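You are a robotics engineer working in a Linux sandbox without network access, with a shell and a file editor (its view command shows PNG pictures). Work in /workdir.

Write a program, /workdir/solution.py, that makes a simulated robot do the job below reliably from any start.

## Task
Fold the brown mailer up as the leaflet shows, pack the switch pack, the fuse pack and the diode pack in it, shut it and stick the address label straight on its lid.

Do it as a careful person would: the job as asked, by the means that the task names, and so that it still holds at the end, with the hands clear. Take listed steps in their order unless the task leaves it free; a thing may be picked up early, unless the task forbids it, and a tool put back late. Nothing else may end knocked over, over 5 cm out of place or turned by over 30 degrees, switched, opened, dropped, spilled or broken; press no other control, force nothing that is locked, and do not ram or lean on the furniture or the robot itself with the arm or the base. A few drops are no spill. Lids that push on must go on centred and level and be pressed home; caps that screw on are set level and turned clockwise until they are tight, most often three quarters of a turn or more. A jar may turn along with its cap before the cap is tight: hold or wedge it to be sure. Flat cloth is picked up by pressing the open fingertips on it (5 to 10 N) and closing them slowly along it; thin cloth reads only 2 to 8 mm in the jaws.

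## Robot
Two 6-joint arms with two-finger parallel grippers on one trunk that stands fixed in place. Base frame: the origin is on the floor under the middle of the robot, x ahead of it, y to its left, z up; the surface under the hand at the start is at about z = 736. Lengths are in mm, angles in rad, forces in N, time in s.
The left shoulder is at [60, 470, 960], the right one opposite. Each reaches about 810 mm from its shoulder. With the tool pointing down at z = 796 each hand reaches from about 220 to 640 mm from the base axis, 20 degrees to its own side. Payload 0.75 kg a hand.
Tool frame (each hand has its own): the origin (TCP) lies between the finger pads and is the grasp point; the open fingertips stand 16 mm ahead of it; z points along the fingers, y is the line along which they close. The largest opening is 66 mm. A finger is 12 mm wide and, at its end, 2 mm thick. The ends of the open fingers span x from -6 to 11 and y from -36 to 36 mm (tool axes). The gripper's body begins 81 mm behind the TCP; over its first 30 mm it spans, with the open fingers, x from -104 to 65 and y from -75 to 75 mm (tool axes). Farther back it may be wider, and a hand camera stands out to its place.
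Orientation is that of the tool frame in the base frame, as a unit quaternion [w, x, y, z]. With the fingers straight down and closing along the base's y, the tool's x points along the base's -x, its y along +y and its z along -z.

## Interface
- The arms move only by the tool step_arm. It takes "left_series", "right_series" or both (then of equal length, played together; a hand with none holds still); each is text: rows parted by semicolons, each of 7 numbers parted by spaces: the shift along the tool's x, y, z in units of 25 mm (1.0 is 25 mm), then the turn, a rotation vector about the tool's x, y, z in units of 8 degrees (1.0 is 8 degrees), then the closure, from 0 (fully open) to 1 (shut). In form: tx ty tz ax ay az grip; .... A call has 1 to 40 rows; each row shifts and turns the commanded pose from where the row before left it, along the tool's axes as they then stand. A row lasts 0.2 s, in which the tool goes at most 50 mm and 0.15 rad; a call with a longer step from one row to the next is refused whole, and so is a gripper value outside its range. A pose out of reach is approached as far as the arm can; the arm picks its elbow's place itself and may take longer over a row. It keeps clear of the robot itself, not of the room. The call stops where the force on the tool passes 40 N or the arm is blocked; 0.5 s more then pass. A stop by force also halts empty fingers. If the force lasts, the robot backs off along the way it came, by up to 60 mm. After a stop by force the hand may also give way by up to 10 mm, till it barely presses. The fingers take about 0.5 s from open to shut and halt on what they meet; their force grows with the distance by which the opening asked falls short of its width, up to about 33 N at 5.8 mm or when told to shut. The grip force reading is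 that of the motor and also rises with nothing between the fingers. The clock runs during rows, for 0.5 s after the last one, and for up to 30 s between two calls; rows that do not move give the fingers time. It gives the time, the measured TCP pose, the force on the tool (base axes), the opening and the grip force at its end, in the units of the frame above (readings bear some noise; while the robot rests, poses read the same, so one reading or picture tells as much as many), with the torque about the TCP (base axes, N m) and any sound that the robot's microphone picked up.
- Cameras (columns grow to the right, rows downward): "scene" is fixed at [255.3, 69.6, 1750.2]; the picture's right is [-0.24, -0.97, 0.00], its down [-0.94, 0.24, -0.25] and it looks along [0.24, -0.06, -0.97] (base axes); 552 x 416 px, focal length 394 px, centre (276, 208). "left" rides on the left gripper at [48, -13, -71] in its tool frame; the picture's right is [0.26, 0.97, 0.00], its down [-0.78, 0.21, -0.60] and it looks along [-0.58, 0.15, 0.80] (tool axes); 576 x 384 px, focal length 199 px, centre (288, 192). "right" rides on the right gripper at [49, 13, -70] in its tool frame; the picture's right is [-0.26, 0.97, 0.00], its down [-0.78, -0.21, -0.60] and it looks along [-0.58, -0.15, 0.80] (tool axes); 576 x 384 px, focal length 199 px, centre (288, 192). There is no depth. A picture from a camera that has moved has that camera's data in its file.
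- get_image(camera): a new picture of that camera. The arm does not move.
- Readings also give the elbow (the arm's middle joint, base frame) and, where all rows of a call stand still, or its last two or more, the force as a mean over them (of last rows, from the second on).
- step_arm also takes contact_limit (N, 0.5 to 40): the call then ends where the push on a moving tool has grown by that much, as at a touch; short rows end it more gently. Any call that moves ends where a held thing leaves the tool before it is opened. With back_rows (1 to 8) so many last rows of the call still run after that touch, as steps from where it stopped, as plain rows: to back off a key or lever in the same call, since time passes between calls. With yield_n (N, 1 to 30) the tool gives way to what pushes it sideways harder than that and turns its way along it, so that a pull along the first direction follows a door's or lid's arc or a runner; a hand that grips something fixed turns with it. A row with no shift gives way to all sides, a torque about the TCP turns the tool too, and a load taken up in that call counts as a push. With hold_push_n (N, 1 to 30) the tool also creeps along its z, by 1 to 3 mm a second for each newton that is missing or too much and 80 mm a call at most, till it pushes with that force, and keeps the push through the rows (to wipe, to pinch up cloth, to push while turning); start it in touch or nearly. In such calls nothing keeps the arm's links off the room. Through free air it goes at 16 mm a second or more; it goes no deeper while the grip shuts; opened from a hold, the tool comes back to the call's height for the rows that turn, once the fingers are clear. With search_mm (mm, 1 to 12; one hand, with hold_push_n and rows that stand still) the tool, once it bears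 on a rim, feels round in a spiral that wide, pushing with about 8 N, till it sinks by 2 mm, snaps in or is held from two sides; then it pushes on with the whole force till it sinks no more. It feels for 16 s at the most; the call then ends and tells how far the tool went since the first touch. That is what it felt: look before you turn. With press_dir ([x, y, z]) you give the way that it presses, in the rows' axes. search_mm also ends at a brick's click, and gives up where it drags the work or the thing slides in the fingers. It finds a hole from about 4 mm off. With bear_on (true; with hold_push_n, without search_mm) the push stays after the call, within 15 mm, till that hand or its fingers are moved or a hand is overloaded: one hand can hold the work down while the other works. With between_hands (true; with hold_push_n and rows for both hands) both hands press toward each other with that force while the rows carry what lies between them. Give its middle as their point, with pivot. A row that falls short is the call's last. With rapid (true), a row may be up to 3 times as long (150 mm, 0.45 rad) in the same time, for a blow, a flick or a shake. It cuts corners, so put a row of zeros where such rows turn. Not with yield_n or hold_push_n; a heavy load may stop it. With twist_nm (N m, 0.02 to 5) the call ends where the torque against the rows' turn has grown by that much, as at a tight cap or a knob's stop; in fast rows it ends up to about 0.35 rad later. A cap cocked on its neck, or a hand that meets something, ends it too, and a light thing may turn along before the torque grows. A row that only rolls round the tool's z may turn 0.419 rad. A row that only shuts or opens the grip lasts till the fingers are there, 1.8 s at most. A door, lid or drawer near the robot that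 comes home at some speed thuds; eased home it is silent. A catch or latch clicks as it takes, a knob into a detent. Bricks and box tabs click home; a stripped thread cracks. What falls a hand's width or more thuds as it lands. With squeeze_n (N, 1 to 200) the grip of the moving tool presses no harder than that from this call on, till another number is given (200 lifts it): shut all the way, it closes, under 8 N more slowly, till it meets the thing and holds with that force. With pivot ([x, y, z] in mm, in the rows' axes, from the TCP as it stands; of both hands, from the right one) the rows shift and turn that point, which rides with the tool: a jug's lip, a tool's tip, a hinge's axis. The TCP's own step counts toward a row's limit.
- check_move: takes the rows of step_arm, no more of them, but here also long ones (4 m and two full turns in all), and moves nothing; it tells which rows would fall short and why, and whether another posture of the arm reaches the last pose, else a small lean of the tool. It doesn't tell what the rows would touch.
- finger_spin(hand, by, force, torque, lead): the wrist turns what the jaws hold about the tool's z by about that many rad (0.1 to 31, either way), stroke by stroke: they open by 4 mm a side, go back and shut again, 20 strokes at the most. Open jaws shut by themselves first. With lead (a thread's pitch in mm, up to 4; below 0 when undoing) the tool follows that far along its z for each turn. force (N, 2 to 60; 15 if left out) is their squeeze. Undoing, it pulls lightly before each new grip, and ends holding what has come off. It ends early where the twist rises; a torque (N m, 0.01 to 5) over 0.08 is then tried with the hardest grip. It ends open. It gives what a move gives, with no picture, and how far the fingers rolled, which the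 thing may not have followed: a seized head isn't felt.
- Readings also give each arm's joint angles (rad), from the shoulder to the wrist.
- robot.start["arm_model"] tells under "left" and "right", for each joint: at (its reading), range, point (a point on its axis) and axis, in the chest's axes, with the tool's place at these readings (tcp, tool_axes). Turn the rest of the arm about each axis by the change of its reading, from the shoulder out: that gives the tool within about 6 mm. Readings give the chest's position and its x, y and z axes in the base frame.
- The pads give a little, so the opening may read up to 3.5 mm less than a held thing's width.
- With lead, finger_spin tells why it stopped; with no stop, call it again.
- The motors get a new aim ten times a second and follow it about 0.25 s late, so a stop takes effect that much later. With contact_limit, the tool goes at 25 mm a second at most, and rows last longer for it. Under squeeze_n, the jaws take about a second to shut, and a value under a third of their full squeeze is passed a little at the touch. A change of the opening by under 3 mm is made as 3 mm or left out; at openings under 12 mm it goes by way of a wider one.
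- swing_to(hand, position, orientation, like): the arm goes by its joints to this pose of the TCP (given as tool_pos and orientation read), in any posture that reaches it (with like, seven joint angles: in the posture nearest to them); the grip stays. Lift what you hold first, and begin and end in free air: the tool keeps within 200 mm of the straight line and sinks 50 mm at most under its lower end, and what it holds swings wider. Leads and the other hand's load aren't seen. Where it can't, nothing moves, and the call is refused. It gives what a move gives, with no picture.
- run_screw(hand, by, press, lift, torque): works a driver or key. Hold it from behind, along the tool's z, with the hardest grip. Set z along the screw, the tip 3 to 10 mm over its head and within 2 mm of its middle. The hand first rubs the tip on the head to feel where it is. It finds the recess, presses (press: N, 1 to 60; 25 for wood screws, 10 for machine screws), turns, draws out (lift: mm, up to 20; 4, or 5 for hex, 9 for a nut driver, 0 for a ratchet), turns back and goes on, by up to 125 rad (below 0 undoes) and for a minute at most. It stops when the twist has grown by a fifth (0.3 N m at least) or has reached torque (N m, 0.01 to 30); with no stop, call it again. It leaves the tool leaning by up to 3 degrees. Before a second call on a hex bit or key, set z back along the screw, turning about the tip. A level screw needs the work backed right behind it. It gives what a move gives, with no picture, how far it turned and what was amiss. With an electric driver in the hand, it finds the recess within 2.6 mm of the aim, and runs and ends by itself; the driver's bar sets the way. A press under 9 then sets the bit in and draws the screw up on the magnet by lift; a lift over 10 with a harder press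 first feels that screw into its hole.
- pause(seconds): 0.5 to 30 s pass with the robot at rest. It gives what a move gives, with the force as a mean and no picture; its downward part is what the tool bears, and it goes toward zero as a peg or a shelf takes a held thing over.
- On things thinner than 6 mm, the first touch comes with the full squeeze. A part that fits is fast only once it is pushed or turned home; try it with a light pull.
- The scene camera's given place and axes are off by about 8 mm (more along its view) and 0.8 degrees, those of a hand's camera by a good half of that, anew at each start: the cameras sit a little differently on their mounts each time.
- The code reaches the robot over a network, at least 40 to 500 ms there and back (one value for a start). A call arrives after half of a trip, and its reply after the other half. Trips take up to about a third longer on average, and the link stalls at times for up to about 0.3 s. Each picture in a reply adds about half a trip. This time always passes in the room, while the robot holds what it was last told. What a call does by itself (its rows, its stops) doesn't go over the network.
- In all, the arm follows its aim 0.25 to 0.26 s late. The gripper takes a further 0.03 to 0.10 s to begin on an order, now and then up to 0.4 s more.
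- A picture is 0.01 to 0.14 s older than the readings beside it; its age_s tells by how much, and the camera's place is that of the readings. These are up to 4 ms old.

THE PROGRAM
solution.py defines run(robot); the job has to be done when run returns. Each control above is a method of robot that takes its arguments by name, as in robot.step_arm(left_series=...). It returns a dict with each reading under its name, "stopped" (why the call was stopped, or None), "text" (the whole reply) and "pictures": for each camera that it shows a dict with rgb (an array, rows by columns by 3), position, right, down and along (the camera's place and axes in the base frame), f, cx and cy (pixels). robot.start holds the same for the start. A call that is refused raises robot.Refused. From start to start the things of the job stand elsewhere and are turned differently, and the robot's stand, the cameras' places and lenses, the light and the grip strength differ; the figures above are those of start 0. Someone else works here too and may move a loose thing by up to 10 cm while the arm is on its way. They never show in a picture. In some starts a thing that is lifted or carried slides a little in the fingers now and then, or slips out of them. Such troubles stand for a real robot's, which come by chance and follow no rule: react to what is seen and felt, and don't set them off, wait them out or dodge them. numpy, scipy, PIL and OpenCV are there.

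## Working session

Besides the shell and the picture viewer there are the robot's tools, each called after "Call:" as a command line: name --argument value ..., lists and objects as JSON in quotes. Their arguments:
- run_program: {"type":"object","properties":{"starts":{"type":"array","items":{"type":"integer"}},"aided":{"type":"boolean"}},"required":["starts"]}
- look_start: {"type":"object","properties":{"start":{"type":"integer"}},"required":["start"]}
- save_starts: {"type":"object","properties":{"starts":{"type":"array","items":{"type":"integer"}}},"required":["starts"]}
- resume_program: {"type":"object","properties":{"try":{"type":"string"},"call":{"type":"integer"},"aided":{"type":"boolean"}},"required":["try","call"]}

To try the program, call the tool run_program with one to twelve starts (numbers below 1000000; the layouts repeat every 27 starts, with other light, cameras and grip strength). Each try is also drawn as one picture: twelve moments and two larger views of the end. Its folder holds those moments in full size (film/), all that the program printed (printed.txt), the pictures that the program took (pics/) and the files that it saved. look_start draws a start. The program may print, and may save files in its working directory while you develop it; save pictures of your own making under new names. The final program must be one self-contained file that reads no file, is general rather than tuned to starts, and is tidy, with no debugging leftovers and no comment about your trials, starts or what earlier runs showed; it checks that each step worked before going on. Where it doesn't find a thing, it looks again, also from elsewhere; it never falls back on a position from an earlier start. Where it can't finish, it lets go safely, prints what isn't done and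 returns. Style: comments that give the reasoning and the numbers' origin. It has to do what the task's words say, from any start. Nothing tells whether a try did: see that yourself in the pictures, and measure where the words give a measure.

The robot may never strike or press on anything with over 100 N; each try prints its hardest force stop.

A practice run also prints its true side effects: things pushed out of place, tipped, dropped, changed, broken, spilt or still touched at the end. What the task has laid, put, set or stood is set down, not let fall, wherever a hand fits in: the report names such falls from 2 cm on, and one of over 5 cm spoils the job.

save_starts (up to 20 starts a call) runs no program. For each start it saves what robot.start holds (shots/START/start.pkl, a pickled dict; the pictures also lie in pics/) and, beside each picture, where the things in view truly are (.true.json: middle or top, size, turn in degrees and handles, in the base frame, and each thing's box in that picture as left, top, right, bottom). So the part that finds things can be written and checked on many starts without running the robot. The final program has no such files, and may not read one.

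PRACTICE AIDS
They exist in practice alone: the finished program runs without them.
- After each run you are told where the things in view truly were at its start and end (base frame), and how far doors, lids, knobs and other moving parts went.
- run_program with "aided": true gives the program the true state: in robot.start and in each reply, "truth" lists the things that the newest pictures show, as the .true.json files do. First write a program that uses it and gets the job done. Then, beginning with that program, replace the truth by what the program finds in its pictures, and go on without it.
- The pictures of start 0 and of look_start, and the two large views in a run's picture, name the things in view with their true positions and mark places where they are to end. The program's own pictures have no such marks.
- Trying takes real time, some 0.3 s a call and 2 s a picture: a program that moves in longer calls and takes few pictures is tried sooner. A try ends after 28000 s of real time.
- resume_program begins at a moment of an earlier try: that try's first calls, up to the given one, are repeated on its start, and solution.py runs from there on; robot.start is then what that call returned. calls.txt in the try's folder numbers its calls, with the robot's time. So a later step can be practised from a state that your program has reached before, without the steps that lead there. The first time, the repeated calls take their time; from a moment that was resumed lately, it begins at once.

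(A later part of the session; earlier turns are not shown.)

Call:
resume_program --try "048_start0" --call 52 --aided true

```text
start 0: the program crashed; ended at 192 s after 68 calls; force stops 0; side effects: none; picture: runs/058_start0/film.png
truly, at the start (base frame, mm): brown mailer middle [406.0, -111.0, 738.0], turned -129.0 degrees; switch pack middle [404.0, 105.0, 744.0], turned 122.0 degrees; brown mailer inside top [410.0, -113.0, 739.0], turned -129.0 degrees; fuse pack middle [424.0, 185.0, 744.0], turned -158.0 degrees; diode pack middle [598.0, 109.0, 744.0], turned -28.0 degrees; address label middle [674.0, 129.0, 812.0], turned -113.0 degrees; brown mailer right front ear middle [279.0, -139.0, 738.0], turned to -0.0 degrees (shut 90.0, open 0.0); brown mailer front wall middle [342.0, -59.0, 738.0], turned to 0.0 degrees (shut 90.0, open 0.0); brown mailer right outer wall middle [334.0, -200.0, 738.0], turned to -0.0 degrees (shut 90.0, open 0.0); brown mailer right wall top middle [312.0, -228.0, 738.0], turned to -0.0 degrees (shut 90.0, open 0.0); brown mailer left front ear middle [407.0, 20.0, 738.0], turned to -0.0 degrees (shut 90.0, open 0.0); brown mailer right inner wall middle [291.0, -254.0, 738.0], turned to -0.0 degrees (shut 90.0, open 0.0); brown mailer right back ear middle [405.0, -242.0, 738.0], turned to 0.0 degrees (shut 90.0, open 0.0); brown mailer back wall middle [471.0, -163.0, 738.0], turned to -0.0 degrees (shut 90.0, open 0.0); brown mailer left outer wall middle [479.0, -21.0, 738.0], turned to -0.0 degrees (shut 90.0, open 0.0); brown mailer left wall top middle [501.0, 6.0, 738.0], turned to -0.0 degrees (shut 90.0, open 0.0)
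truly, at the end (base frame, mm): brown mailer middle [410.0, -114.0, 738.0], turned -130.0 degrees; switch pack middle [404.0, 105.0, 744.0], turned 122.0 degrees; brown mailer inside top [413.0, -117.0, 739.0], turned -130.0 degrees; fuse pack middle [424.0, 185.0, 744.0], turned -158.0 degrees; diode pack middle [598.0, 109.0, 744.0], turned -28.0 degrees; address label middle [674.0, 129.0, 812.0], turned -113.0 degrees; brown mailer back wall middle [474.0, -167.0, 738.0], turned to 0.0 degrees (shut 90.0, open 0.0); brown mailer front wall middle [347.0, -61.0, 741.0], turned to 6.0 degrees (shut 90.0, open 0.0); brown mailer left front ear middle [413.0, 17.0, 741.0], turned to 0.0 degrees (shut 90.0, open 0.0); brown mailer left back ear middle [538.0, -87.0, 738.0], turned to 0.0 degrees (shut 90.0, open 0.0); brown mailer left outer wall middle [484.0, -25.0, 738.0], turned to 0.0 degrees (shut 90.0, open 0.0); brown mailer lid middle [537.0, -219.0, 738.0], turned to 0.0 degrees (shut 90.0, open 0.0); brown mailer right back ear middle [408.0, -245.0, 738.0], turned to 0.0 degrees (shut 90.0, open 0.0); brown mailer left lid wing middle [597.0, -146.0, 738.0], turned to 0.0 degrees (shut 90.0, open 0.0); brown mailer left wall top middle [506.0, 1.0, 738.0], turned to -0.0 degrees (shut 90.0, open 0.0); brown mailer right front ear middle [282.0, -141.0, 741.0], turned to 0.0 degrees (shut 90.0, open 0.0)
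truly, parts that move: brown mailer right front ear turns from 90 (shut) to 0 (open) degrees: -0 at the start, -0 to -0 on the way, 0 at the end; brown mailer front wall turns from 90 (shut) to 0 (open) degrees: 0 at the start, 0 to 21.9 on the way, 6 at the end; brown mailer right outer wall turns from 90 (shut) to 0 (open) degrees: -0 at the start, -0 to 0.1 on the way, 0 at the end; brown mailer right wall top turns from 90 (shut) to 0 (open) degrees: -0 at the start, -0 to -0 on the way, -0 at the end; brown mailer left front ear turns from 90 (shut) to 0 (open) degrees: -0 at the start, -0 to -0 on the way, 0 at the end; brown mailer right inner wall turns from 90 (shut) to 0 (open) degrees: -0 at the start, -0 to -0 on the way, -0 at the end; brown mailer right back ear turns from 90 (shut) to 0 (open) degrees: 0 at the start, 0 to 0 on the way, 0 at the end; brown mailer back wall turns from 90 (shut) to 0 (open) degrees: -0 at the start, -0 to -0 on the way, 0 at the end
test
```

```bash
cd /workdir && ./lg.sh
```

```text
== 058_start0
56 124s look (404.2,-109.3)/-128.9 M[406,-111,738]/-129/0 
56 124s engage L@[-35,-114,1] az-90 el70 r90 f0 R@[-25,30,3] az60 el43 r135 f0
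63 137s P 12
63 137s 0 a 0.3 h 1.2 e -3.6 l -36.7 z 1.5 [408.0, -113.0, 738.0] 0 66.1 [ -4. -18.   5.]
66 139s 2 a 1.2 h 20.2 e -17.1 l -41.0 z 21.2 [409.0, -113.0, 738.0] 0 66.1 [ 3.  5. -5.]
71 143s look (407.4,-111.6)/-129.6 M[409,-113,738]/-130/0 
84 163s P 7
84 163s 0 a 1.0 h 0.2 e -0.7 l -35.3 z 1.3 [409.0, -113.0, 738.0] 0 66.1 [ -3. -15.   4.]
87 166s 2 a 3.3 h 0.1 e -0.7 l -35.3 z 3.7 [409.0, -113.0, 738.0] 0 66.1 [ 2. -5. -8.]
88 167s 4 a 5.0 h 0.1 e -1.0 l -35.1 z 5.5 [409.0, -113.0, 738.0] 0 66.1 [-0. -9. -9.]
89 168s 6 a 6.6 h 0.3 e -1.0 l -35.3 z 7.4 [409.0, -113.0, 738.0] 0 66.1 [ -1. -10.  -9.]
92 171s 8 a 7.4 h 0.3 e -1.0 l -35.3 z 8.3 [410.0, -113.0, 738.0] 0 66.1 [-1. -8. -9.]
95 173s 10 a 10.2 h 0.2 e -1.0 l -35.6 z 11.1 [410.0, -113.0, 738.0] 0 66.1 [  1.  -6. -10.]
98 175s 12 a 11.3 h 0.4 e -1.3 l -35.5 z 12.4 [410.0, -113.0, 738.0] 0 66.1 [ -0.  -7. -10.]
101 177s 14 a 12.6 h 0.5 e -1.2 l -35.6 z 13.9 [410.0, -113.0, 738.0] 0 66.1 [  0.  -7. -10.]
104 180s 16 a 14.1 h 0.3 e -1.1 l -35.6 z 15.4 [410.0, -113.0, 738.0] 0 66.1 [ -0.  -7. -10.]
107 182s 18 a 15.7 h 0.4 e -1.2 l -35.7 z 17.1 [410.0, -113.0, 738.0] 0 66.1 [ -1. -10. -10.]
110 184s 20 a 18.5 h 0.5 e -1.3 l -35.6 z 20.1 [410.0, -113.0, 738.0] 0 66.1 [ -1. -10.  -9.]
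113 186s 22 a 21.9 h 0.6 e -1.5 l -35.4 z 23.5 [410.0, -114.0, 738.0] 0 66.1 [ -1. -12.  -7.]
120 191s look (408.0,-112.3)/-129.5 M[410,-114,738]/-130/0 F6
states
```

```bash
cd /workdir
python3 - <<'EOF'
s=open('/workdir/dev/x_scoop.py').read()
s=s.replace("P,N,speed=u(6,16),u(-1,4),r.choice([10,50])","P,N,speed=u(3,11),u(1,6),r.choice([8,30])")
s=s.replace("hold=pressing(b.shape,on_card((25,65,105),(0,30)),force=22.)","hold=pressing(b.shape,on_card((25,65,105),(0,30)) if name=='front wall' else on_card((10,45),(125,150)) if name=='tuck' else [(Q.outward[0]*x,y,CARD) for x in (60,95) for y in (-30,0,30)],force=20.)")
s=s.replace("rig.move(Path(arm).line(off@edge.tool,15,push=-N*Z-P*out/2).wait(.4,push=-N*Z-P*out)); rec('1')","rig.move(Path(arm).line(off@edge.tool,8,push=-N*Z-2*out).wait(.6,push=-N*Z-P*out)); rec('1')")
s=s.replace(".by(10*out).line(hover.tool),",".by(10*out).by(8*Z).by(-22*out).by(-10*Z,40,push=-4*Z).wait().by(12*Z,push=NO_PUSH).line(hover.tool),")
s=s.replace("for name in ('front wall',):","for name in ('front wall','right inner wall','tuck'):").replace("((84,OPEN),(70,OPEN),(78,OPEN))","((80,OPEN),(68,OPEN))").replace("else 3,el==78","else 5 if name=='front wall' else 3,0")
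open('/workdir/dev/x_scoop.py','w').write(s)
EOF
./go.sh x_scoop | tail -3
cat > dev/st5.py <<'EOF'
import pickle,glob,sys,numpy as np,itertools
R=[dict(r,start=int(f.split('start')[1].split('/')[0])) for f in sorted(glob.glob(f'/workdir/runs/{sys.argv[1]}*/rows.pkl')) for r in pickle.load(open(f,'rb')) if 'a2' in r]
for k,v in itertools.groupby(R,lambda r:(r['start'],r['name'][:2],r['arm'][0],r['el'])):
    v=list(v); print(*k,'%.0f %.1f:'%(v[0]['reach'],v[0]['radial']),*['%s P%.0f N%.0f h%.1f e%.1f z%.0f'%('+' if r['a2']>2.5 else 'FAIL',r['P'],r['N'],r['z1']-r['z0']-1.1*r['a1'],r['e1']-r['m1']+r['m0'],r['z2']) for r in v])
EOF
```

```text
134 302s drag (380.0,-220.0)/0.0
135 307s engage L@[-25,271,1] az90 el80 r270 f0 R@[-45,125,3] az-60 el54 r270 f0
145 325s engage L@[-25,271,1] az90 el68 r270 f0 R@[-45,125,3] az-60 el54 r270 f0
```

Call:
run_program --starts '[0,2,3,6]' --aided true

```text
start 0: the program crashed; ended at 843 s after 560 calls; force stops 0; side effects: none; picture: runs/059_start0/film.png
truly, at the start (base frame, mm): brown mailer middle [406.0, -111.0, 738.0], turned -129.0 degrees; switch pack middle [404.0, 105.0, 744.0], turned 122.0 degrees; brown mailer inside top [410.0, -113.0, 739.0], turned -129.0 degrees; fuse pack middle [424.0, 185.0, 744.0], turned -158.0 degrees; diode pack middle [598.0, 109.0, 744.0], turned -28.0 degrees; address label middle [674.0, 129.0, 812.0], turned -113.0 degrees; brown mailer right front ear middle [279.0, -139.0, 738.0], turned to -0.0 degrees (shut 90.0, open 0.0); brown mailer front wall middle [342.0, -59.0, 738.0], turned to 0.0 degrees (shut 90.0, open 0.0); brown mailer right outer wall middle [334.0, -200.0, 738.0], turned to -0.0 degrees (shut 90.0, open 0.0); brown mailer right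 wall top middle [312.0, -228.0, 738.0], turned to -0.0 degrees (shut 90.0, open 0.0); brown mailer left front ear middle [407.0, 20.0, 738.0], turned to -0.0 degrees (shut 90.0, open 0.0); brown mailer right inner wall middle [291.0, -254.0, 738.0], turned to -0.0 degrees (shut 90.0, open 0.0); brown mailer right back ear middle [405.0, -242.0, 738.0], turned to 0.0 degrees (shut 90.0, open 0.0); brown mailer back wall middle [471.0, -163.0, 738.0], turned to -0.0 degrees (shut 90.0, open 0.0); brown mailer left outer wall middle [479.0, -21.0, 738.0], turned to -0.0 degrees (shut 90.0, open 0.0); brown mailer left wall top middle [501.0, 6.0, 738.0], turned to -0.0 degrees (shut 90.0, open 0.0)
truly, at the end (base frame, mm): brown mailer middle [544.0, -186.0, 738.0], turned 49.0 degrees; switch pack middle [404.0, 105.0, 744.0], turned 122.0 degrees; brown mailer inside top [541.0, -183.0, 739.0], turned 49.0 degrees; fuse pack middle [424.0, 185.0, 744.0], turned -158.0 degrees; diode pack middle [598.0, 109.0, 744.0], turned -28.0 degrees; address label middle [674.0, 129.0, 812.0], turned -113.0 degrees; brown mailer lid middle [421.0, -77.0, 738.0], turned to 0.0 degrees (shut 90.0, open 0.0); brown mailer back wall middle [482.0, -131.0, 738.0], turned to -0.0 degrees (shut 90.0, open 0.0); brown mailer tuck flap middle [362.0, -26.0, 738.0], turned to 0.0 degrees (shut 90.0, open 0.0); brown mailer right lid wing middle [483.0, -6.0, 738.0], turned to 0.1 degrees (shut 90.0, open 0.0); brown mailer right back ear middle [551.0, -55.0, 738.0], turned to 0.1 degrees (shut 90.0, open 0.0); brown mailer left lid wing middle [358.0, -149.0, 738.0], turned to 0.1 degrees (shut 90.0, open 0.0); brown mailer left back ear middle [415.0, -209.0, 738.0], turned to 0.2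 degrees (shut 90.0, open 0.0); brown mailer right outer wall middle [620.0, -99.0, 738.0], turned to 0.0 degrees (shut 90.0, open 0.0); brown mailer left outer wall middle [468.0, -272.0, 738.0], turned to 0.0 degrees (shut 90.0, open 0.0); brown mailer right wall top middle [643.0, -73.0, 738.0], turned to -0.0 degrees (shut 90.0, open 0.0)
truly, parts that move: brown mailer right front ear turns from 90 (shut) to 0 (open) degrees: -0 at the start, -0 to -0 on the way, 0 at the end; brown mailer front wall turns from 90 (shut) to 0 (open) degrees: 0 at the start, 0 to 9 on the way, 0 at the end; brown mailer right outer wall turns from 90 (shut) to 0 (open) degrees: -0 at the start, -0 to 2.8 on the way, 0 at the end; brown mailer right wall top turns from 90 (shut) to 0 (open) degrees: -0 at the start, -0.1 to 7.3 on the way, -0 at the end; brown mailer left front ear turns from 90 (shut) to 0 (open) degrees: -0 at the start, -0 to -0 on the way, 0 at the end; brown mailer right inner wall turns from 90 (shut) to 0 (open) degrees: -0 at the start, -0 to 8.3 on the way, 0 at the end; brown mailer right back ear turns from 90 (shut) to 0 (open) degrees: 0 at the start, 0 to 0.1 on the way, 0.1 at the end; brown mailer back wall turns from 90 (shut) to 0 (open) degrees: -0 at the start, -0.1 to -0 on the way, -0 at the end
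test

start 2: the program crashed; ended at 646 s after 476 calls; force stops 0; side effects: none; picture: runs/059_start2/film.png
truly, at the start (base frame, mm): brown mailer middle [334.0, -116.0, 747.0], turned -86.0 degrees; switch pack middle [418.0, 158.0, 754.0], turned 167.0 degrees; brown mailer inside top [338.0, -116.0, 749.0], turned -86.0 degrees; fuse pack middle [510.0, 154.0, 754.0], turned 154.0 degrees; diode pack middle [340.0, 193.0, 754.0], turned -176.0 degrees; address label middle [586.0, 145.0, 821.0], turned -88.0 degrees; brown mailer back wall middle [417.0, -110.0, 747.0], turned to -0.0 degrees (shut 90.0, open 0.0); brown mailer front wall middle [251.0, -123.0, 747.0], turned to 0.0 degrees (shut 90.0, open 0.0); brown mailer left outer wall middle [325.0, -2.0, 747.0], turned to -0.0 degrees (shut 90.0, open 0.0); brown mailer left back ear middle [407.0, -8.0, 747.0], turned to 0.0 degrees (shut 90.0, open 0.0); brown mailer left front ear middle [244.0, -21.0, 747.0], turned to -0.0 degrees (shut 90.0, open 0.0); brown mailer left wall top middle [322.0, 33.0, 747.0], turned to -0.0 degrees (shut 90.0, open 0.0); brown mailer right outer wall middle [343.0, -231.0, 747.0], turned to -0.0 degrees (shut 90.0, open 0.0); brown mailer right back ear middle [423.0, -212.0, 747.0], turned to 0.0 degrees (shut 90.0, open 0.0); brown mailer right front ear middle [260.0, -225.0, 747.0], turned to -0.0 degrees (shut 90.0, open 0.0); brown mailer lid middle [498.0, -104.0, 747.0], turned to -0.0 degrees (shut 90.0, open 0.0)
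truly, at the end (base frame, mm): brown mailer middle [248.0, -100.0, 747.0], turned -99.0 degrees; switch pack middle [418.0, 158.0, 754.0], turned 167.0 degrees; brown mailer inside top [252.0, -100.0, 749.0], turned -99.0 degrees; fuse pack middle [510.0, 154.0, 754.0], turned 154.0 degrees; diode pack middle [340.0, 193.0, 754.0], turned -176.0 degrees; address label middle [586.0, 145.0, 821.0], turned -88.0 degrees; brown mailer back wall middle [330.0, -112.0, 747.0], turned to -0.0 degrees (shut 90.0, open 0.0); brown mailer lid middle [411.0, -125.0, 747.0], turned to 0.0 degrees (shut 90.0, open 0.0); brown mailer tuck flap middle [488.0, -136.0, 747.0], turned to -0.0 degrees (shut 90.0, open 0.0); brown mailer right lid wing middle [396.0, -219.0, 747.0], turned to 0.1 degrees (shut 90.0, open 0.0); brown mailer right back ear middle [313.0, -213.0, 747.0], turned to 0.1 degrees (shut 90.0, open 0.0); brown mailer left lid wing middle [425.0, -31.0, 747.0], turned to 0.1 degrees (shut 90.0, open 0.0); brown mailer right outer wall middle [231.0, -213.0, 747.0], turned to 0.0 degrees (shut 90.0, open 0.0); brown mailer left outer wall middle [266.0, 14.0, 747.0], turned to 0.0 degrees (shut 90.0, open 0.0); brown mailer right wall top middle [226.0, -248.0, 747.0], turned to -0.0 degrees (shut 90.0, open 0.0); brown mailer left wall top middle [271.0, 48.0, 747.0], turned to -0.1 degrees (shut 90.0, open 0.0)
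truly, parts that move: brown mailer back wall turns from 90 (shut) to 0 (open) degrees: -0 at the start, -0.1 to -0 on the way, -0 at the end; brown mailer front wall turns from 90 (shut) to 0 (open) degrees: 0 at the start, 0 to 11.3 on the way, 0 at the end; brown mailer left outer wall turns from 90 (shut) to 0 (open) degrees: -0 at the start, -0 to -0 on the way, 0 at the end; brown mailer left back ear turns from 90 (shut) to 0 (open) degrees: 0 at the start, 0 to 0.3 on the way, 0.3 at the end; brown mailer left front ear turns from 90 (shut) to 0 (open) degrees: -0 at the start, -0 to -0 on the way, 0 at the end; brown mailer left wall top turns from 90 (shut) to 0 (open) degrees: -0 at the start, -0.1 to 0.1 on the way, -0.1 at the end; brown mailer right outer wall turns from 90 (shut) to 0 (open) degrees: -0 at the start, -0 to 2.9 on the way, 0 at the end; brown mailer right back ear turns from 90 (shut) to 0 (open) degrees: 0 at the start, 0 to 0.1 on the way, 0.1 at the end
test

start 3: the program crashed; ended at 795 s after 524 calls; force stops 0; side effects: none; picture: runs/059_start3/film.png
truly, at the start (base frame, mm): brown mailer middle [373.0, -90.0, 737.0], turned 127.0 degrees; switch pack middle [294.0, 248.0, 743.0], turned -71.0 degrees; brown mailer inside top [370.0, -92.0, 738.0], turned 127.0 degrees; fuse pack middle [308.0, 144.0, 743.0], turned -93.0 degrees; diode pack middle [429.0, 169.0, 743.0], turned 143.0 degrees; address label middle [493.0, 155.0, 811.0], turned -92.0 degrees; label feeder middle [553.0, 153.0, 773.0], turned -92.0 degrees; brown mailer right outer wall middle [304.0, 2.0, 737.0], turned to -0.0 degrees (shut 90.0, open 0.0); brown mailer right back ear middle [246.0, -57.0, 737.0], turned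 to 0.0 degrees (shut 90.0, open 0.0); brown mailer right wall top middle [283.0, 30.0, 737.0], turned to -0.0 degrees (shut 90.0, open 0.0); brown mailer right inner wall middle [262.0, 57.0, 737.0], turned to -0.0 degrees (shut 90.0, open 0.0); brown mailer back wall middle [307.0, -140.0, 737.0], turned to -0.0 degrees (shut 90.0, open 0.0); brown mailer right front ear middle [376.0, 41.0, 737.0], turned to -0.0 degrees (shut 90.0, open 0.0); brown mailer right lid wing middle [185.0, -113.0, 737.0], turned to 0.0 degrees (shut 90.0, open 0.0); brown mailer front wall middle [439.0, -40.0, 737.0], turned to 0.0 degrees (shut 90.0, open 0.0); brown mailer lid middle [242.0, -189.0, 737.0], turned to -0.0 degrees (shut 90.0, open 0.0)
truly, at the end (base frame, mm): brown mailer middle [358.0, -29.0, 737.0], turned 170.0 degrees; switch pack middle [294.0, 248.0, 743.0], turned -71.0 degrees; brown mailer inside top [357.0, -33.0, 738.0], turned 170.0 degrees; fuse pack middle [308.0, 144.0, 743.0], turned -93.0 degrees; diode pack middle [429.0, 169.0, 743.0], turned 143.0 degrees; address label middle [493.0, 155.0, 811.0], turned -92.0 degrees; brown mailer lid middle [330.0, -191.0, 737.0], turned to 0.0 degrees (shut 90.0, open 0.0); brown mailer back wall middle [344.0, -111.0, 737.0], turned to -0.0 degrees (shut 90.0, open 0.0); brown mailer tuck flap middle [317.0, -267.0, 737.0], turned to -0.0 degrees (shut 90.0, open 0.0); brown mailer right lid wing middle [236.0, -174.0, 737.0], turned to 0.1 degrees (shut 90.0, open 0.0); brown mailer right back ear middle [243.0, -92.0, 737.0], turned to 0.2 degrees (shut 90.0, open 0.0); brown mailer left lid wing middle [424.0, -207.0, 737.0], turned to 0.1 degrees (shut 90.0, open 0.0); brown mailer left back ear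 middle [445.0, -127.0, 737.0], turned to 0.1 degrees (shut 90.0, open 0.0); brown mailer right outer wall middle [245.0, -9.0, 737.0], turned to 0.0 degrees (shut 90.0, open 0.0); brown mailer left outer wall middle [471.0, -48.0, 737.0], turned to -0.0 degrees (shut 90.0, open 0.0); brown mailer right wall top middle [210.0, -3.0, 737.0], turned to -0.0 degrees (shut 90.0, open 0.0)
truly, parts that move: brown mailer right outer wall turns from 90 (shut) to 0 (open) degrees: -0 at the start, -0 to 2.6 on the way, 0 at the end; brown mailer right back ear turns from 90 (shut) to 0 (open) degrees: 0 at the start, 0 to 0.2 on the way, 0.2 at the end; brown mailer right wall top turns from 90 (shut) to 0 (open) degrees: -0 at the start, -0 to 6 on the way, -0 at the end; brown mailer right inner wall turns from 90 (shut) to 0 (open) degrees: -0 at the start, -0 to 6.3 on the way, 0 at the end; brown mailer back wall turns from 90 (shut) to 0 (open) degrees: -0 at the start, -0 to -0 on the way, -0 at the end; brown mailer right front ear turns from 90 (shut) to 0 (open) degrees: -0 at the start, -0 to -0 on the way, -0 at the end; brown mailer right lid wing turns from 90 (shut) to 0 (open) degrees: 0 at the start, 0 to 0.1 on the way, 0.1 at the end; brown mailer front wall turns from 90 (shut) to 0 (open) degrees: 0 at the start, 0 to 10.7 on the way, -0 at the end
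test

start 6: the program crashed; ended at 948 s after 610 calls; force stops 0; side effects: none; picture: runs/059_start6/film.png
truly, at the start (base frame, mm): brown mailer middle [338.0, -195.0, 736.0], turned -117.0 degrees; switch pack middle [288.0, 94.0, 742.0], turned 85.0 degrees; brown mailer inside top [341.0, -197.0, 737.0], turned -117.0 degrees; fuse pack middle [426.0, 105.0, 742.0], turned 38.0 degrees; diode pack middle [302.0, 19.0, 742.0], turned -14.0 degrees; address label middle [504.0, 43.0, 810.0], turned -66.0 degrees; brown mailer back wall middle [411.0, -233.0, 736.0], turned to -0.0 degrees (shut 90.0, open 0.0); brown mailer left inner wall middle [422.0, -32.0, 736.0], turned to -0.0 degrees (shut 90.0, open 0.0); brown mailer lid middle [484.0, -271.0, 736.0], turned to -0.0 degrees (shut 90.0, open 0.0); brown mailer left front ear middle [313.0, -67.0, 736.0], turned to -0.0 degrees (shut 90.0, open 0.0); brown mailer right back ear middle [363.0, -324.0, 736.0], turned to 0.0 degrees (shut 90.0, open 0.0); brown mailer left wall top middle [407.0, -62.0, 736.0], turned to -0.0 degrees (shut 90.0, open 0.0); brown mailer right lid wing middle [440.0, -355.0, 736.0], turned to 0.0 degrees (shut 90.0, open 0.0); label feeder middle [559.0, 68.0, 772.0], turned -66.0 degrees; brown mailer left back ear middle [457.0, -142.0, 736.0], turned to 0.0 degrees (shut 90.0, open 0.0); brown mailer left outer wall middle [391.0, -93.0, 736.0], turned to -0.0 degrees (shut 90.0, open 0.0)
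truly, at the end (base frame, mm): brown mailer middle [464.0, -263.0, 736.0], turned 50.0 degrees; switch pack middle [288.0, 94.0, 742.0], turned 85.0 degrees; fuse pack middle [426.0, 105.0, 742.0], turned 38.0 degrees; diode pack middle [302.0, 19.0, 742.0], turned -14.0 degrees; address label middle [504.0, 43.0, 810.0], turned -66.0 degrees; brown mailer right lid wing middle [400.0, -84.0, 736.0], turned to 0.1 degrees (shut 90.0, open 0.0); brown mailer lid middle [338.0, -156.0, 736.0], turned to 0.0 degrees (shut 90.0, open 0.0); brown mailer tuck flap middle [279.0, -106.0, 736.0], turned to -0.0 degrees (shut 90.0, open 0.0); brown mailer back wall middle [400.0, -209.0, 736.0], turned to -0.0 degrees (shut 90.0, open 0.0); brown mailer right back ear middle [468.0, -132.0, 736.0], turned to 0.1 degrees (shut 90.0, open 0.0); brown mailer right outer wall middle [538.0, -175.0, 736.0], turned to 0.0 degrees (shut 90.0, open 0.0); brown mailer left lid wing middle [277.0, -229.0, 736.0], turned to 0.1 degrees (shut 90.0, open 0.0); brown mailer left back ear middle [335.0, -288.0, 736.0], turned to 0.1 degrees (shut 90.0, open 0.0); brown mailer right wall top middle [561.0, -148.0, 736.0], turned to -0.1 degrees (shut 90.0, open 0.0); brown mailer right inner wall middle [583.0, -122.0, 736.0], turned to 0.0 degrees (shut 90.0, open 0.0); brown mailer left outer wall middle [389.0, -350.0, 736.0], turned to 0.0 degrees (shut 90.0, open 0.0)
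truly, parts that move: brown mailer back wall turns from 90 (shut) to 0 (open) degrees: -0 at the start, -0 to -0 on the way, -0 at the end; brown mailer left inner wall turns from 90 (shut) to 0 (open) degrees: -0 at the start, -0 to 0.1 on the way, 0 at the end; brown mailer lid turns from 90 (shut) to 0 (open) degrees: -0 at the start, -0 to 0.5 on the way, 0 at the end; brown mailer left front ear turns from 90 (shut) to 0 (open) degrees: -0 at the start, -0.1 to -0 on the way, 0 at the end; brown mailer right back ear turns from 90 (shut) to 0 (open) degrees: 0 at the start, 0 to 0.1 on the way, 0.1 at the end; brown mailer left wall top turns from 90 (shut) to 0 (open) degrees: -0 at the start, -0.1 to 0.1 on the way, -0 at the end; brown mailer right lid wing turns from 90 (shut) to 0 (open) degrees: 0 at the start, -0.2 to 0.1 on the way, 0.1 at the end; brown mailer left back ear turns from 90 (shut) to 0 (open) degrees: 0 at the start, 0 to 0.1 on the way, 0.1 at the end
test
```

```bash
cd /workdir && python3 dev/st5.py 059
```

```text
0 fr l 80 555 -0.9: FAIL P6 N3 h0.1 e-0.9 z22 FAIL P7 N2 h-0.5 e-0.7 z25 + P4 N2 h0.1 e-0.7 z11 FAIL P10 N4 h-0.2 e-0.5 z27 FAIL P3 N3 h0.2 e-0.6 z21
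0 fr l 68 564 -0.9: FAIL P9 N3 h0.2 e-1.1 z28 FAIL P5 N3 h0.1 e-0.5 z22 FAIL P9 N1 h1.0 e-0.8 z26 FAIL P5 N6 h0.3 e1.3 z22 FAIL P5 N6 h0.2 e0.4 z22
0 ri r 80 314 -0.9: FAIL P8 N2 h5.6 e-11.1 z23 FAIL P4 N3 h-0.1 e2.4 z11 + P9 N3 h-0.2 e2.1 z14
0 ri l 68 542 -1.0: + P9 N2 h-0.1 e2.1 z21 FAIL P4 N2 h0.0 e1.6 z23 + P7 N4 h-0.2 e1.7 z18
0 tu l 80 539 -0.9: + P7 N5 h-0.1 e-0.5 z11 + P9 N5 h0.2 e-0.8 z13 + P8 N6 h-0.9 e-0.4 z12
0 tu l 68 543 -1.0: + P8 N2 h0.2 e-0.3 z10 FAIL P4 N6 h-0.1 e1.6 z17 FAIL P3 N1 h1.3 e-0.4 z18
2 fr l 80 498 -1.0: + P10 N2 h0.0 e-0.6 z14 + P4 N1 h0.1 e-0.5 z11 + P6 N1 h0.1 e-0.5 z11 + P6 N4 h-0.1 e-0.5 z12 + P9 N5 h-0.2 e-0.8 z14
2 fr l 68 507 -1.0: + P5 N3 h-0.0 e-0.3 z11 + P6 N6 h-0.3 e0.0 z12 + P9 N3 h0.3 e-0.7 z12 FAIL P9 N1 h0.1 e-1.1 z24 + P8 N4 h0.0 e-0.4 z13
2 ri r 80 328 -0.6: FAIL P7 N2 h0.1 e0.1 z11 FAIL P4 N4 h0.1 e0.7 z11 FAIL P5 N1 h0.1 e0.2 z11
2 ri r 68 329 -0.5: FAIL P4 N3 h0.0 e2.6 z11 FAIL P5 N4 h0.1 e1.9 z12 FAIL P3 N4 h0.0 e2.1 z12
2 tu r 80 564 0.7: + P9 N2 h0.5 e-0.8 z11 + P6 N5 h-0.1 e-0.3 z11 + P6 N5 h0.2 e-1.6 z12
2 tu r 68 545 0.7: FAIL P5 N5 h-1.0 e0.3 z13 + P8 N2 h0.9 e-0.4 z12 + P9 N6 h0.4 e0.4 z12
3 fr l 80 542 -0.8: + P8 N5 h-0.8 e-0.1 z11 + P11 N1 h0.2 e-1.2 z12 + P6 N2 h0.1 e-0.5 z11 + P8 N2 h0.2 e-0.6 z12 + P11 N4 h-0.0 e-0.8 z13
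3 fr l 68 544 -0.8: + P5 N4 h-0.1 e-0.3 z11 + P11 N6 h0.5 e-0.1 z14 FAIL P4 N3 h0.2 e0.4 z16 FAIL P3 N2 h-0.0 e0.1 z17 + P8 N2 h-0.2 e-0.1 z11
3 ri l 80 485 -1.0: + P8 N4 h0.3 e-0.7 z13 + P9 N1 h0.4 e-0.7 z16 FAIL P8 N6 h-0.2 e-0.5 z12
3 ri l 68 489 -1.0: + P10 N3 h0.1 e-0.5 z13 + P9 N5 h0.0 e-0.7 z15 FAIL P4 N5 h0.0 e2.3 z11
3 tu r 80 326 -0.7: + P5 N3 h0.0 e-0.5 z12 + P7 N3 h0.3 e-0.5 z10 + P6 N3 h0.0 e-0.3 z10
3 tu r 68 308 -0.7: FAIL P7 N3 h0.8 e-0.1 z16 + P6 N4 h-0.1 e-0.5 z11 + P5 N4 h1.2 e-0.4 z14
6 fr l 80 572 -0.9: + P8 N4 h0.2 e-0.4 z14 + P10 N1 h0.1 e-0.1 z15 + P4 N2 h0.0 e-0.0 z10 + P3 N2 h0.2 e0.4 z10 FAIL P5 N3 h0.1 e-0.2 z20
6 fr l 68 581 -0.9: + P8 N5 h0.3 e0.2 z11 + P3 N4 h0.1 e1.4 z10 FAIL P3 N5 h0.2 e1.1 z19 FAIL P9 N1 h0.2 e-0.3 z26 FAIL P4 N2 h0.4 e0.4 z20
6 ri l 80 572 -1.0: FAIL P6 N3 h0.1 e2.4 z11 + P10 N5 h0.1 e1.6 z23 + P9 N2 h0.0 e1.5 z18
6 ri l 68 584 -1.0: + P7 N3 h-0.0 e2.0 z12 FAIL P4 N6 h-0.2 e2.1 z10 + P8 N4 h-0.1 e1.7 z17
6 tu l 80 574 -0.9: + P6 N3 h-0.1 e-0.9 z8 + P7 N1 h0.1 e-0.8 z10 + P4 N3 h-0.1 e-0.3 z9
6 tu l 68 576 -0.9: + P11 N3 h-0.1 e-0.7 z12 + P6 N2 h-0.0 e-0.4 z10 + P7 N2 h0.0 e-0.6 z9
```

```bash
cd /workdir && python3 - <<'EOF'
s=open('/workdir/dev/x_scoop.py').read()
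a=s.index("        rig.move(Path(arm).wait(push=-P*out).line(off@up.tool,speed)); rec('2')")
b=s.index("        if full and")
s=s[:a]+'''        q0=arm.joints(); T=[]
        def show(t):
            A=SPY.angles()[name]; e=apply(inverse(b.mailer.bent({name:A}).frame[name])@arm.tool(),tip); m=SPY.truth['brown mailer']
            T.append(f'{t}:a{A} h%.1f e%.1f '%(e[2],(e-Q.hinge)@Q.outward-flap_length(name))+str(((arm.joints()-q0)*1000).round().astype(int).tolist()).replace(' ','')); return e[2]
        show('0'); rig.move(Path(arm).wait(push=-P*out)); show('N')
        s0=arm.sense.copy(); s1=np.sign(arm.solve(off@up.tool)-arm.q)
        for t in (.25,.5,.75,1):
            arm.sense=s0+(s1-s0)*t; rig.move(Path(arm).wait())
            if show(t)>5: break
        else:
          for t in (2,4,7,10):
            p=apply(b.mailer.bent({name:t}).frame[name],part.stroke.ways.spot[part.way])
            rig.move(Path(arm).line(off@placed(edge.tool,tip,p),10,push=-P*out))
            if show(t)>5: break
        if not k: log(s0,s1,arm.habits,arm.q)
        log(' | '.join(T))
'''+s[b:s.index('def main')]+'''def main(robot):
    b=begin(robot,Handler); r=np.random.default_rng(int(b.mailer.pose[0,3]))
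    series(b,'front wall',80,OPEN,r,4,0)
'''
s=s.replace("P,N,speed=u(3,11),u(1,6),r.choice([8,30])","P,N,speed=8,3,10")
open('/workdir/dev/x_slow.py','w').write(s)
EOF
./go.sh x_slow | tail -1
```

```text
116 221s 0:a0.0 h0.6 e-0.0 [0,0,0,0,0,0] | N:a0.0 h0.6 e-0.0 [0,0,0,0,0,0] | 0.25:a0.0 h0.6 e-0.0 [0,0,0,0,0,0] | 0.5:a0.0 h0.6 e-0.0 [0,0,0,0,0,0] | 0.75:a0.0 h0.6 e-0.0 [0,0,0,0,0,0] | 1:a0.0 h0.6 e
```

Call:
resume_program --try "048_start0" --call 52 --aided true

```text
start 0: the program crashed; ended at 238 s after 84 calls; force stops 0; side effects: none; picture: runs/060_start0/film.png
truly, at the start (base frame, mm): brown mailer middle [406.0, -111.0, 738.0], turned -129.0 degrees; switch pack middle [404.0, 105.0, 744.0], turned 122.0 degrees; brown mailer inside top [410.0, -113.0, 739.0], turned -129.0 degrees; fuse pack middle [424.0, 185.0, 744.0], turned -158.0 degrees; diode pack middle [598.0, 109.0, 744.0], turned -28.0 degrees; address label middle [674.0, 129.0, 812.0], turned -113.0 degrees; brown mailer right front ear middle [279.0, -139.0, 738.0], turned to -0.0 degrees (shut 90.0, open 0.0); brown mailer front wall middle [342.0, -59.0, 738.0], turned to 0.0 degrees (shut 90.0, open 0.0); brown mailer right outer wall middle [334.0, -200.0, 738.0], turned to -0.0 degrees (shut 90.0, open 0.0); brown mailer right wall top middle [312.0, -228.0, 738.0], turned to -0.0 degrees (shut 90.0, open 0.0); brown mailer left front ear middle [407.0, 20.0, 738.0], turned to -0.0 degrees (shut 90.0, open 0.0); brown mailer right inner wall middle [291.0, -254.0, 738.0], turned to -0.0 degrees (shut 90.0, open 0.0); brown mailer right back ear middle [405.0, -242.0, 738.0], turned to 0.0 degrees (shut 90.0, open 0.0); brown mailer back wall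 middle [471.0, -163.0, 738.0], turned to -0.0 degrees (shut 90.0, open 0.0); brown mailer left outer wall middle [479.0, -21.0, 738.0], turned to -0.0 degrees (shut 90.0, open 0.0); brown mailer left wall top middle [501.0, 6.0, 738.0], turned to -0.0 degrees (shut 90.0, open 0.0)
truly, at the end (base frame, mm): brown mailer middle [417.0, -122.0, 738.0], turned -130.0 degrees; switch pack middle [404.0, 105.0, 744.0], turned 122.0 degrees; brown mailer inside top [421.0, -124.0, 739.0], turned -130.0 degrees; fuse pack middle [424.0, 185.0, 744.0], turned -158.0 degrees; diode pack middle [598.0, 109.0, 744.0], turned -28.0 degrees; address label middle [674.0, 129.0, 812.0], turned -113.0 degrees; brown mailer back wall middle [481.0, -175.0, 738.0], turned to 0.0 degrees (shut 90.0, open 0.0); brown mailer front wall middle [354.0, -69.0, 738.0], turned to -0.0 degrees (shut 90.0, open 0.0); brown mailer left front ear middle [421.0, 9.0, 738.0], turned to 0.0 degrees (shut 90.0, open 0.0); brown mailer left back ear middle [546.0, -96.0, 738.0], turned to 0.0 degrees (shut 90.0, open 0.0); brown mailer left outer wall middle [491.0, -34.0, 738.0], turned to 0.1 degrees (shut 90.0, open 0.0); brown mailer left wall top middle [514.0, -7.0, 738.0], turned to -0.0 degrees (shut 90.0, open 0.0); brown mailer lid middle [544.0, -227.0, 738.0], turned to -0.0 degrees (shut 90.0, open 0.0); brown mailer right back ear middle [414.0, -253.0, 738.0], turned to 0.0 degrees (shut 90.0, open 0.0); brown mailer right front ear middle [289.0, -148.0, 738.0], turned to 0.0 degrees (shut 90.0, open 0.0); brown mailer right outer wall middle [344.0, -210.0, 738.0], turned to 0.0 degrees (shut 90.0, open 0.0)
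truly, parts that move: brown mailer right front ear turns from 90 (shut) to 0 (open) degrees: -0 at the start, -0 to -0 on the way, 0 at the end; brown mailer front wall turns from 90 (shut) to 0 (open) degrees: 0 at the start, 0 to 10.4 on the way, -0 at the end; brown mailer right outer wall turns from 90 (shut) to 0 (open) degrees: -0 at the start, -0 to 0.2 on the way, 0 at the end; brown mailer right wall top turns from 90 (shut) to 0 (open) degrees: -0 at the start, -0 to -0 on the way, -0 at the end; brown mailer left front ear turns from 90 (shut) to 0 (open) degrees: -0 at the start, -0 to -0 on the way, 0 at the end; brown mailer right inner wall turns from 90 (shut) to 0 (open) degrees: -0 at the start, -0 to -0 on the way, -0 at the end; brown mailer right back ear turns from 90 (shut) to 0 (open) degrees: 0 at the start, 0 to 0 on the way, 0 at the end; brown mailer back wall turns from 90 (shut) to 0 (open) degrees: -0 at the start, -0 to -0 on the way, 0 at the end
test
```

```bash
cd /workdir && W=600 ./lg.sh | grep -v look
```

```text
== 060_start0
56 124s engage L@[-35,-114,1] az-90 el80 r90 f0 R@[-25,30,3] az60 el43 r135 f0
72 149s [ 1.  1. -1.  0.  1.  1.] [ 1. -1. -1. -1.  1.  1.] [[ 0.  -0.1  0.  -0.2 -0.1 -0.2]
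 [-0.4  0.1  0.  -0.1 -0.3  0.1]] [-1.1  1.1  0.8  0.1  1.   1.2]
72 149s 0:a0.0 h0.9 e-1.5 [0,0,0,0,0,0] | N:a0.0 h0.9 e-1.6 [0,0,0,0,0,0] | 0.25:a0.1 h0.9 e-2.2 [0,2,-4,2,2,-1] | 0.5:a0.8 h0.9 e-2.4 [0,1,-6,2,4,0] | 0.75:a0.7 h1.0 e-3.0 [0,2,-7,2,3,-2] | 1:a2.3 h1.1 e-3.1 [1,-1,-8,2,7,-2] | 2:a3.6 h1.3 e-3.5 [1,-5,-4,2,4,-1] | 4:a5.5 h1.5 e-3.8 [1,-9,-5,2,6,-3] | 7:a7.9 h1.6 e-3.9 [1,-14,-5,1,8,-3] | 10:a0.1 h23.1 e-10.9 [9,-39,-2,8,6,-3]
93 178s 0:a0.0 h0.4 e-1.3 [0,0,0,0,0,0] | N:a-0.0 h0.3 e-3.3 [2,3,-6,1,-1,6] | 0.25:a0.0 h0.4 e-3.5 [2,4,-8,1,0,6] | 0.5:a0.0 h0.4 e-3.6 [2,4,-8,1,0,3] | 0.75:a0.1 h0.4 e-3.6 [2,4,-8,2,0,2] | 1:a1.8 h0.8 e-4.7 [2,-1,-6,3,-4,4] | 2:a2.9 h0.9 e-5.1 [2,-3,-5,3,-4,5] | 4:a5.3 h1.1 e-4.7 [2,-9,-4,3,0,3] | 7:a8.2 h1.6 e-5.0 [2,-11,-13,5,12,5] | 10:a10.4 h1.7 e-4.7 [2,-14,-13,5,17,5]
110 202s 0:a-0.0 h0.6 e-0.7 [0,0,0,0,0,0] | N:a0.0 h0.5 e-1.8 [1,4,-9,0,4,1] | 0.25:a0.0 h0.5 e-2.0 [1,5,-10,0,5,0] | 0.5:a0.4 h0.5 e-2.3 [1,3,-8,2,3,-2] | 0.75:a2.5 h0.7 e-3.1 [1,3,-15,2,10,0] | 1:a2.2 h1.2 e-4.4 [2,2,-15,1,4,-2] | 2:a1.0 h13.9 e-11.7 [10,-17,-15,10,-3,-4]
132 233s 0:a-0.0 h0.8 e-1.0 [0,0,0,0,0,0] | N:a0.0 h0.8 e-1.2 [-1,-1,3,2,-3,-2] | 0.25:a0.6 h0.7 e-2.4 [1,1,-3,-1,-2,2] | 0.5:a0.6 h0.7 e-2.9 [2,1,-3,-1,-4,2] | 0.75:a0.6 h0.7 e-2.9 [1,1,-3,2,-4,-3] | 1:a1.3 h0.9 e-3.8 [2,-1,-3,2,-6,-2] | 2:a2.8 h1.2 e-3.5 [1,-5,-1,1,-4,-2] | 4:a5.0 h1.4 e-3.8 [2,-8,-4,1,2,-1] | 7:a8.7 h1.6 e-3.7 [1,-15,-4,3,6,-2] | 10:a-0.0 h21.7 e-11.2 [10,-30,-13,4,10,0]
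states
```

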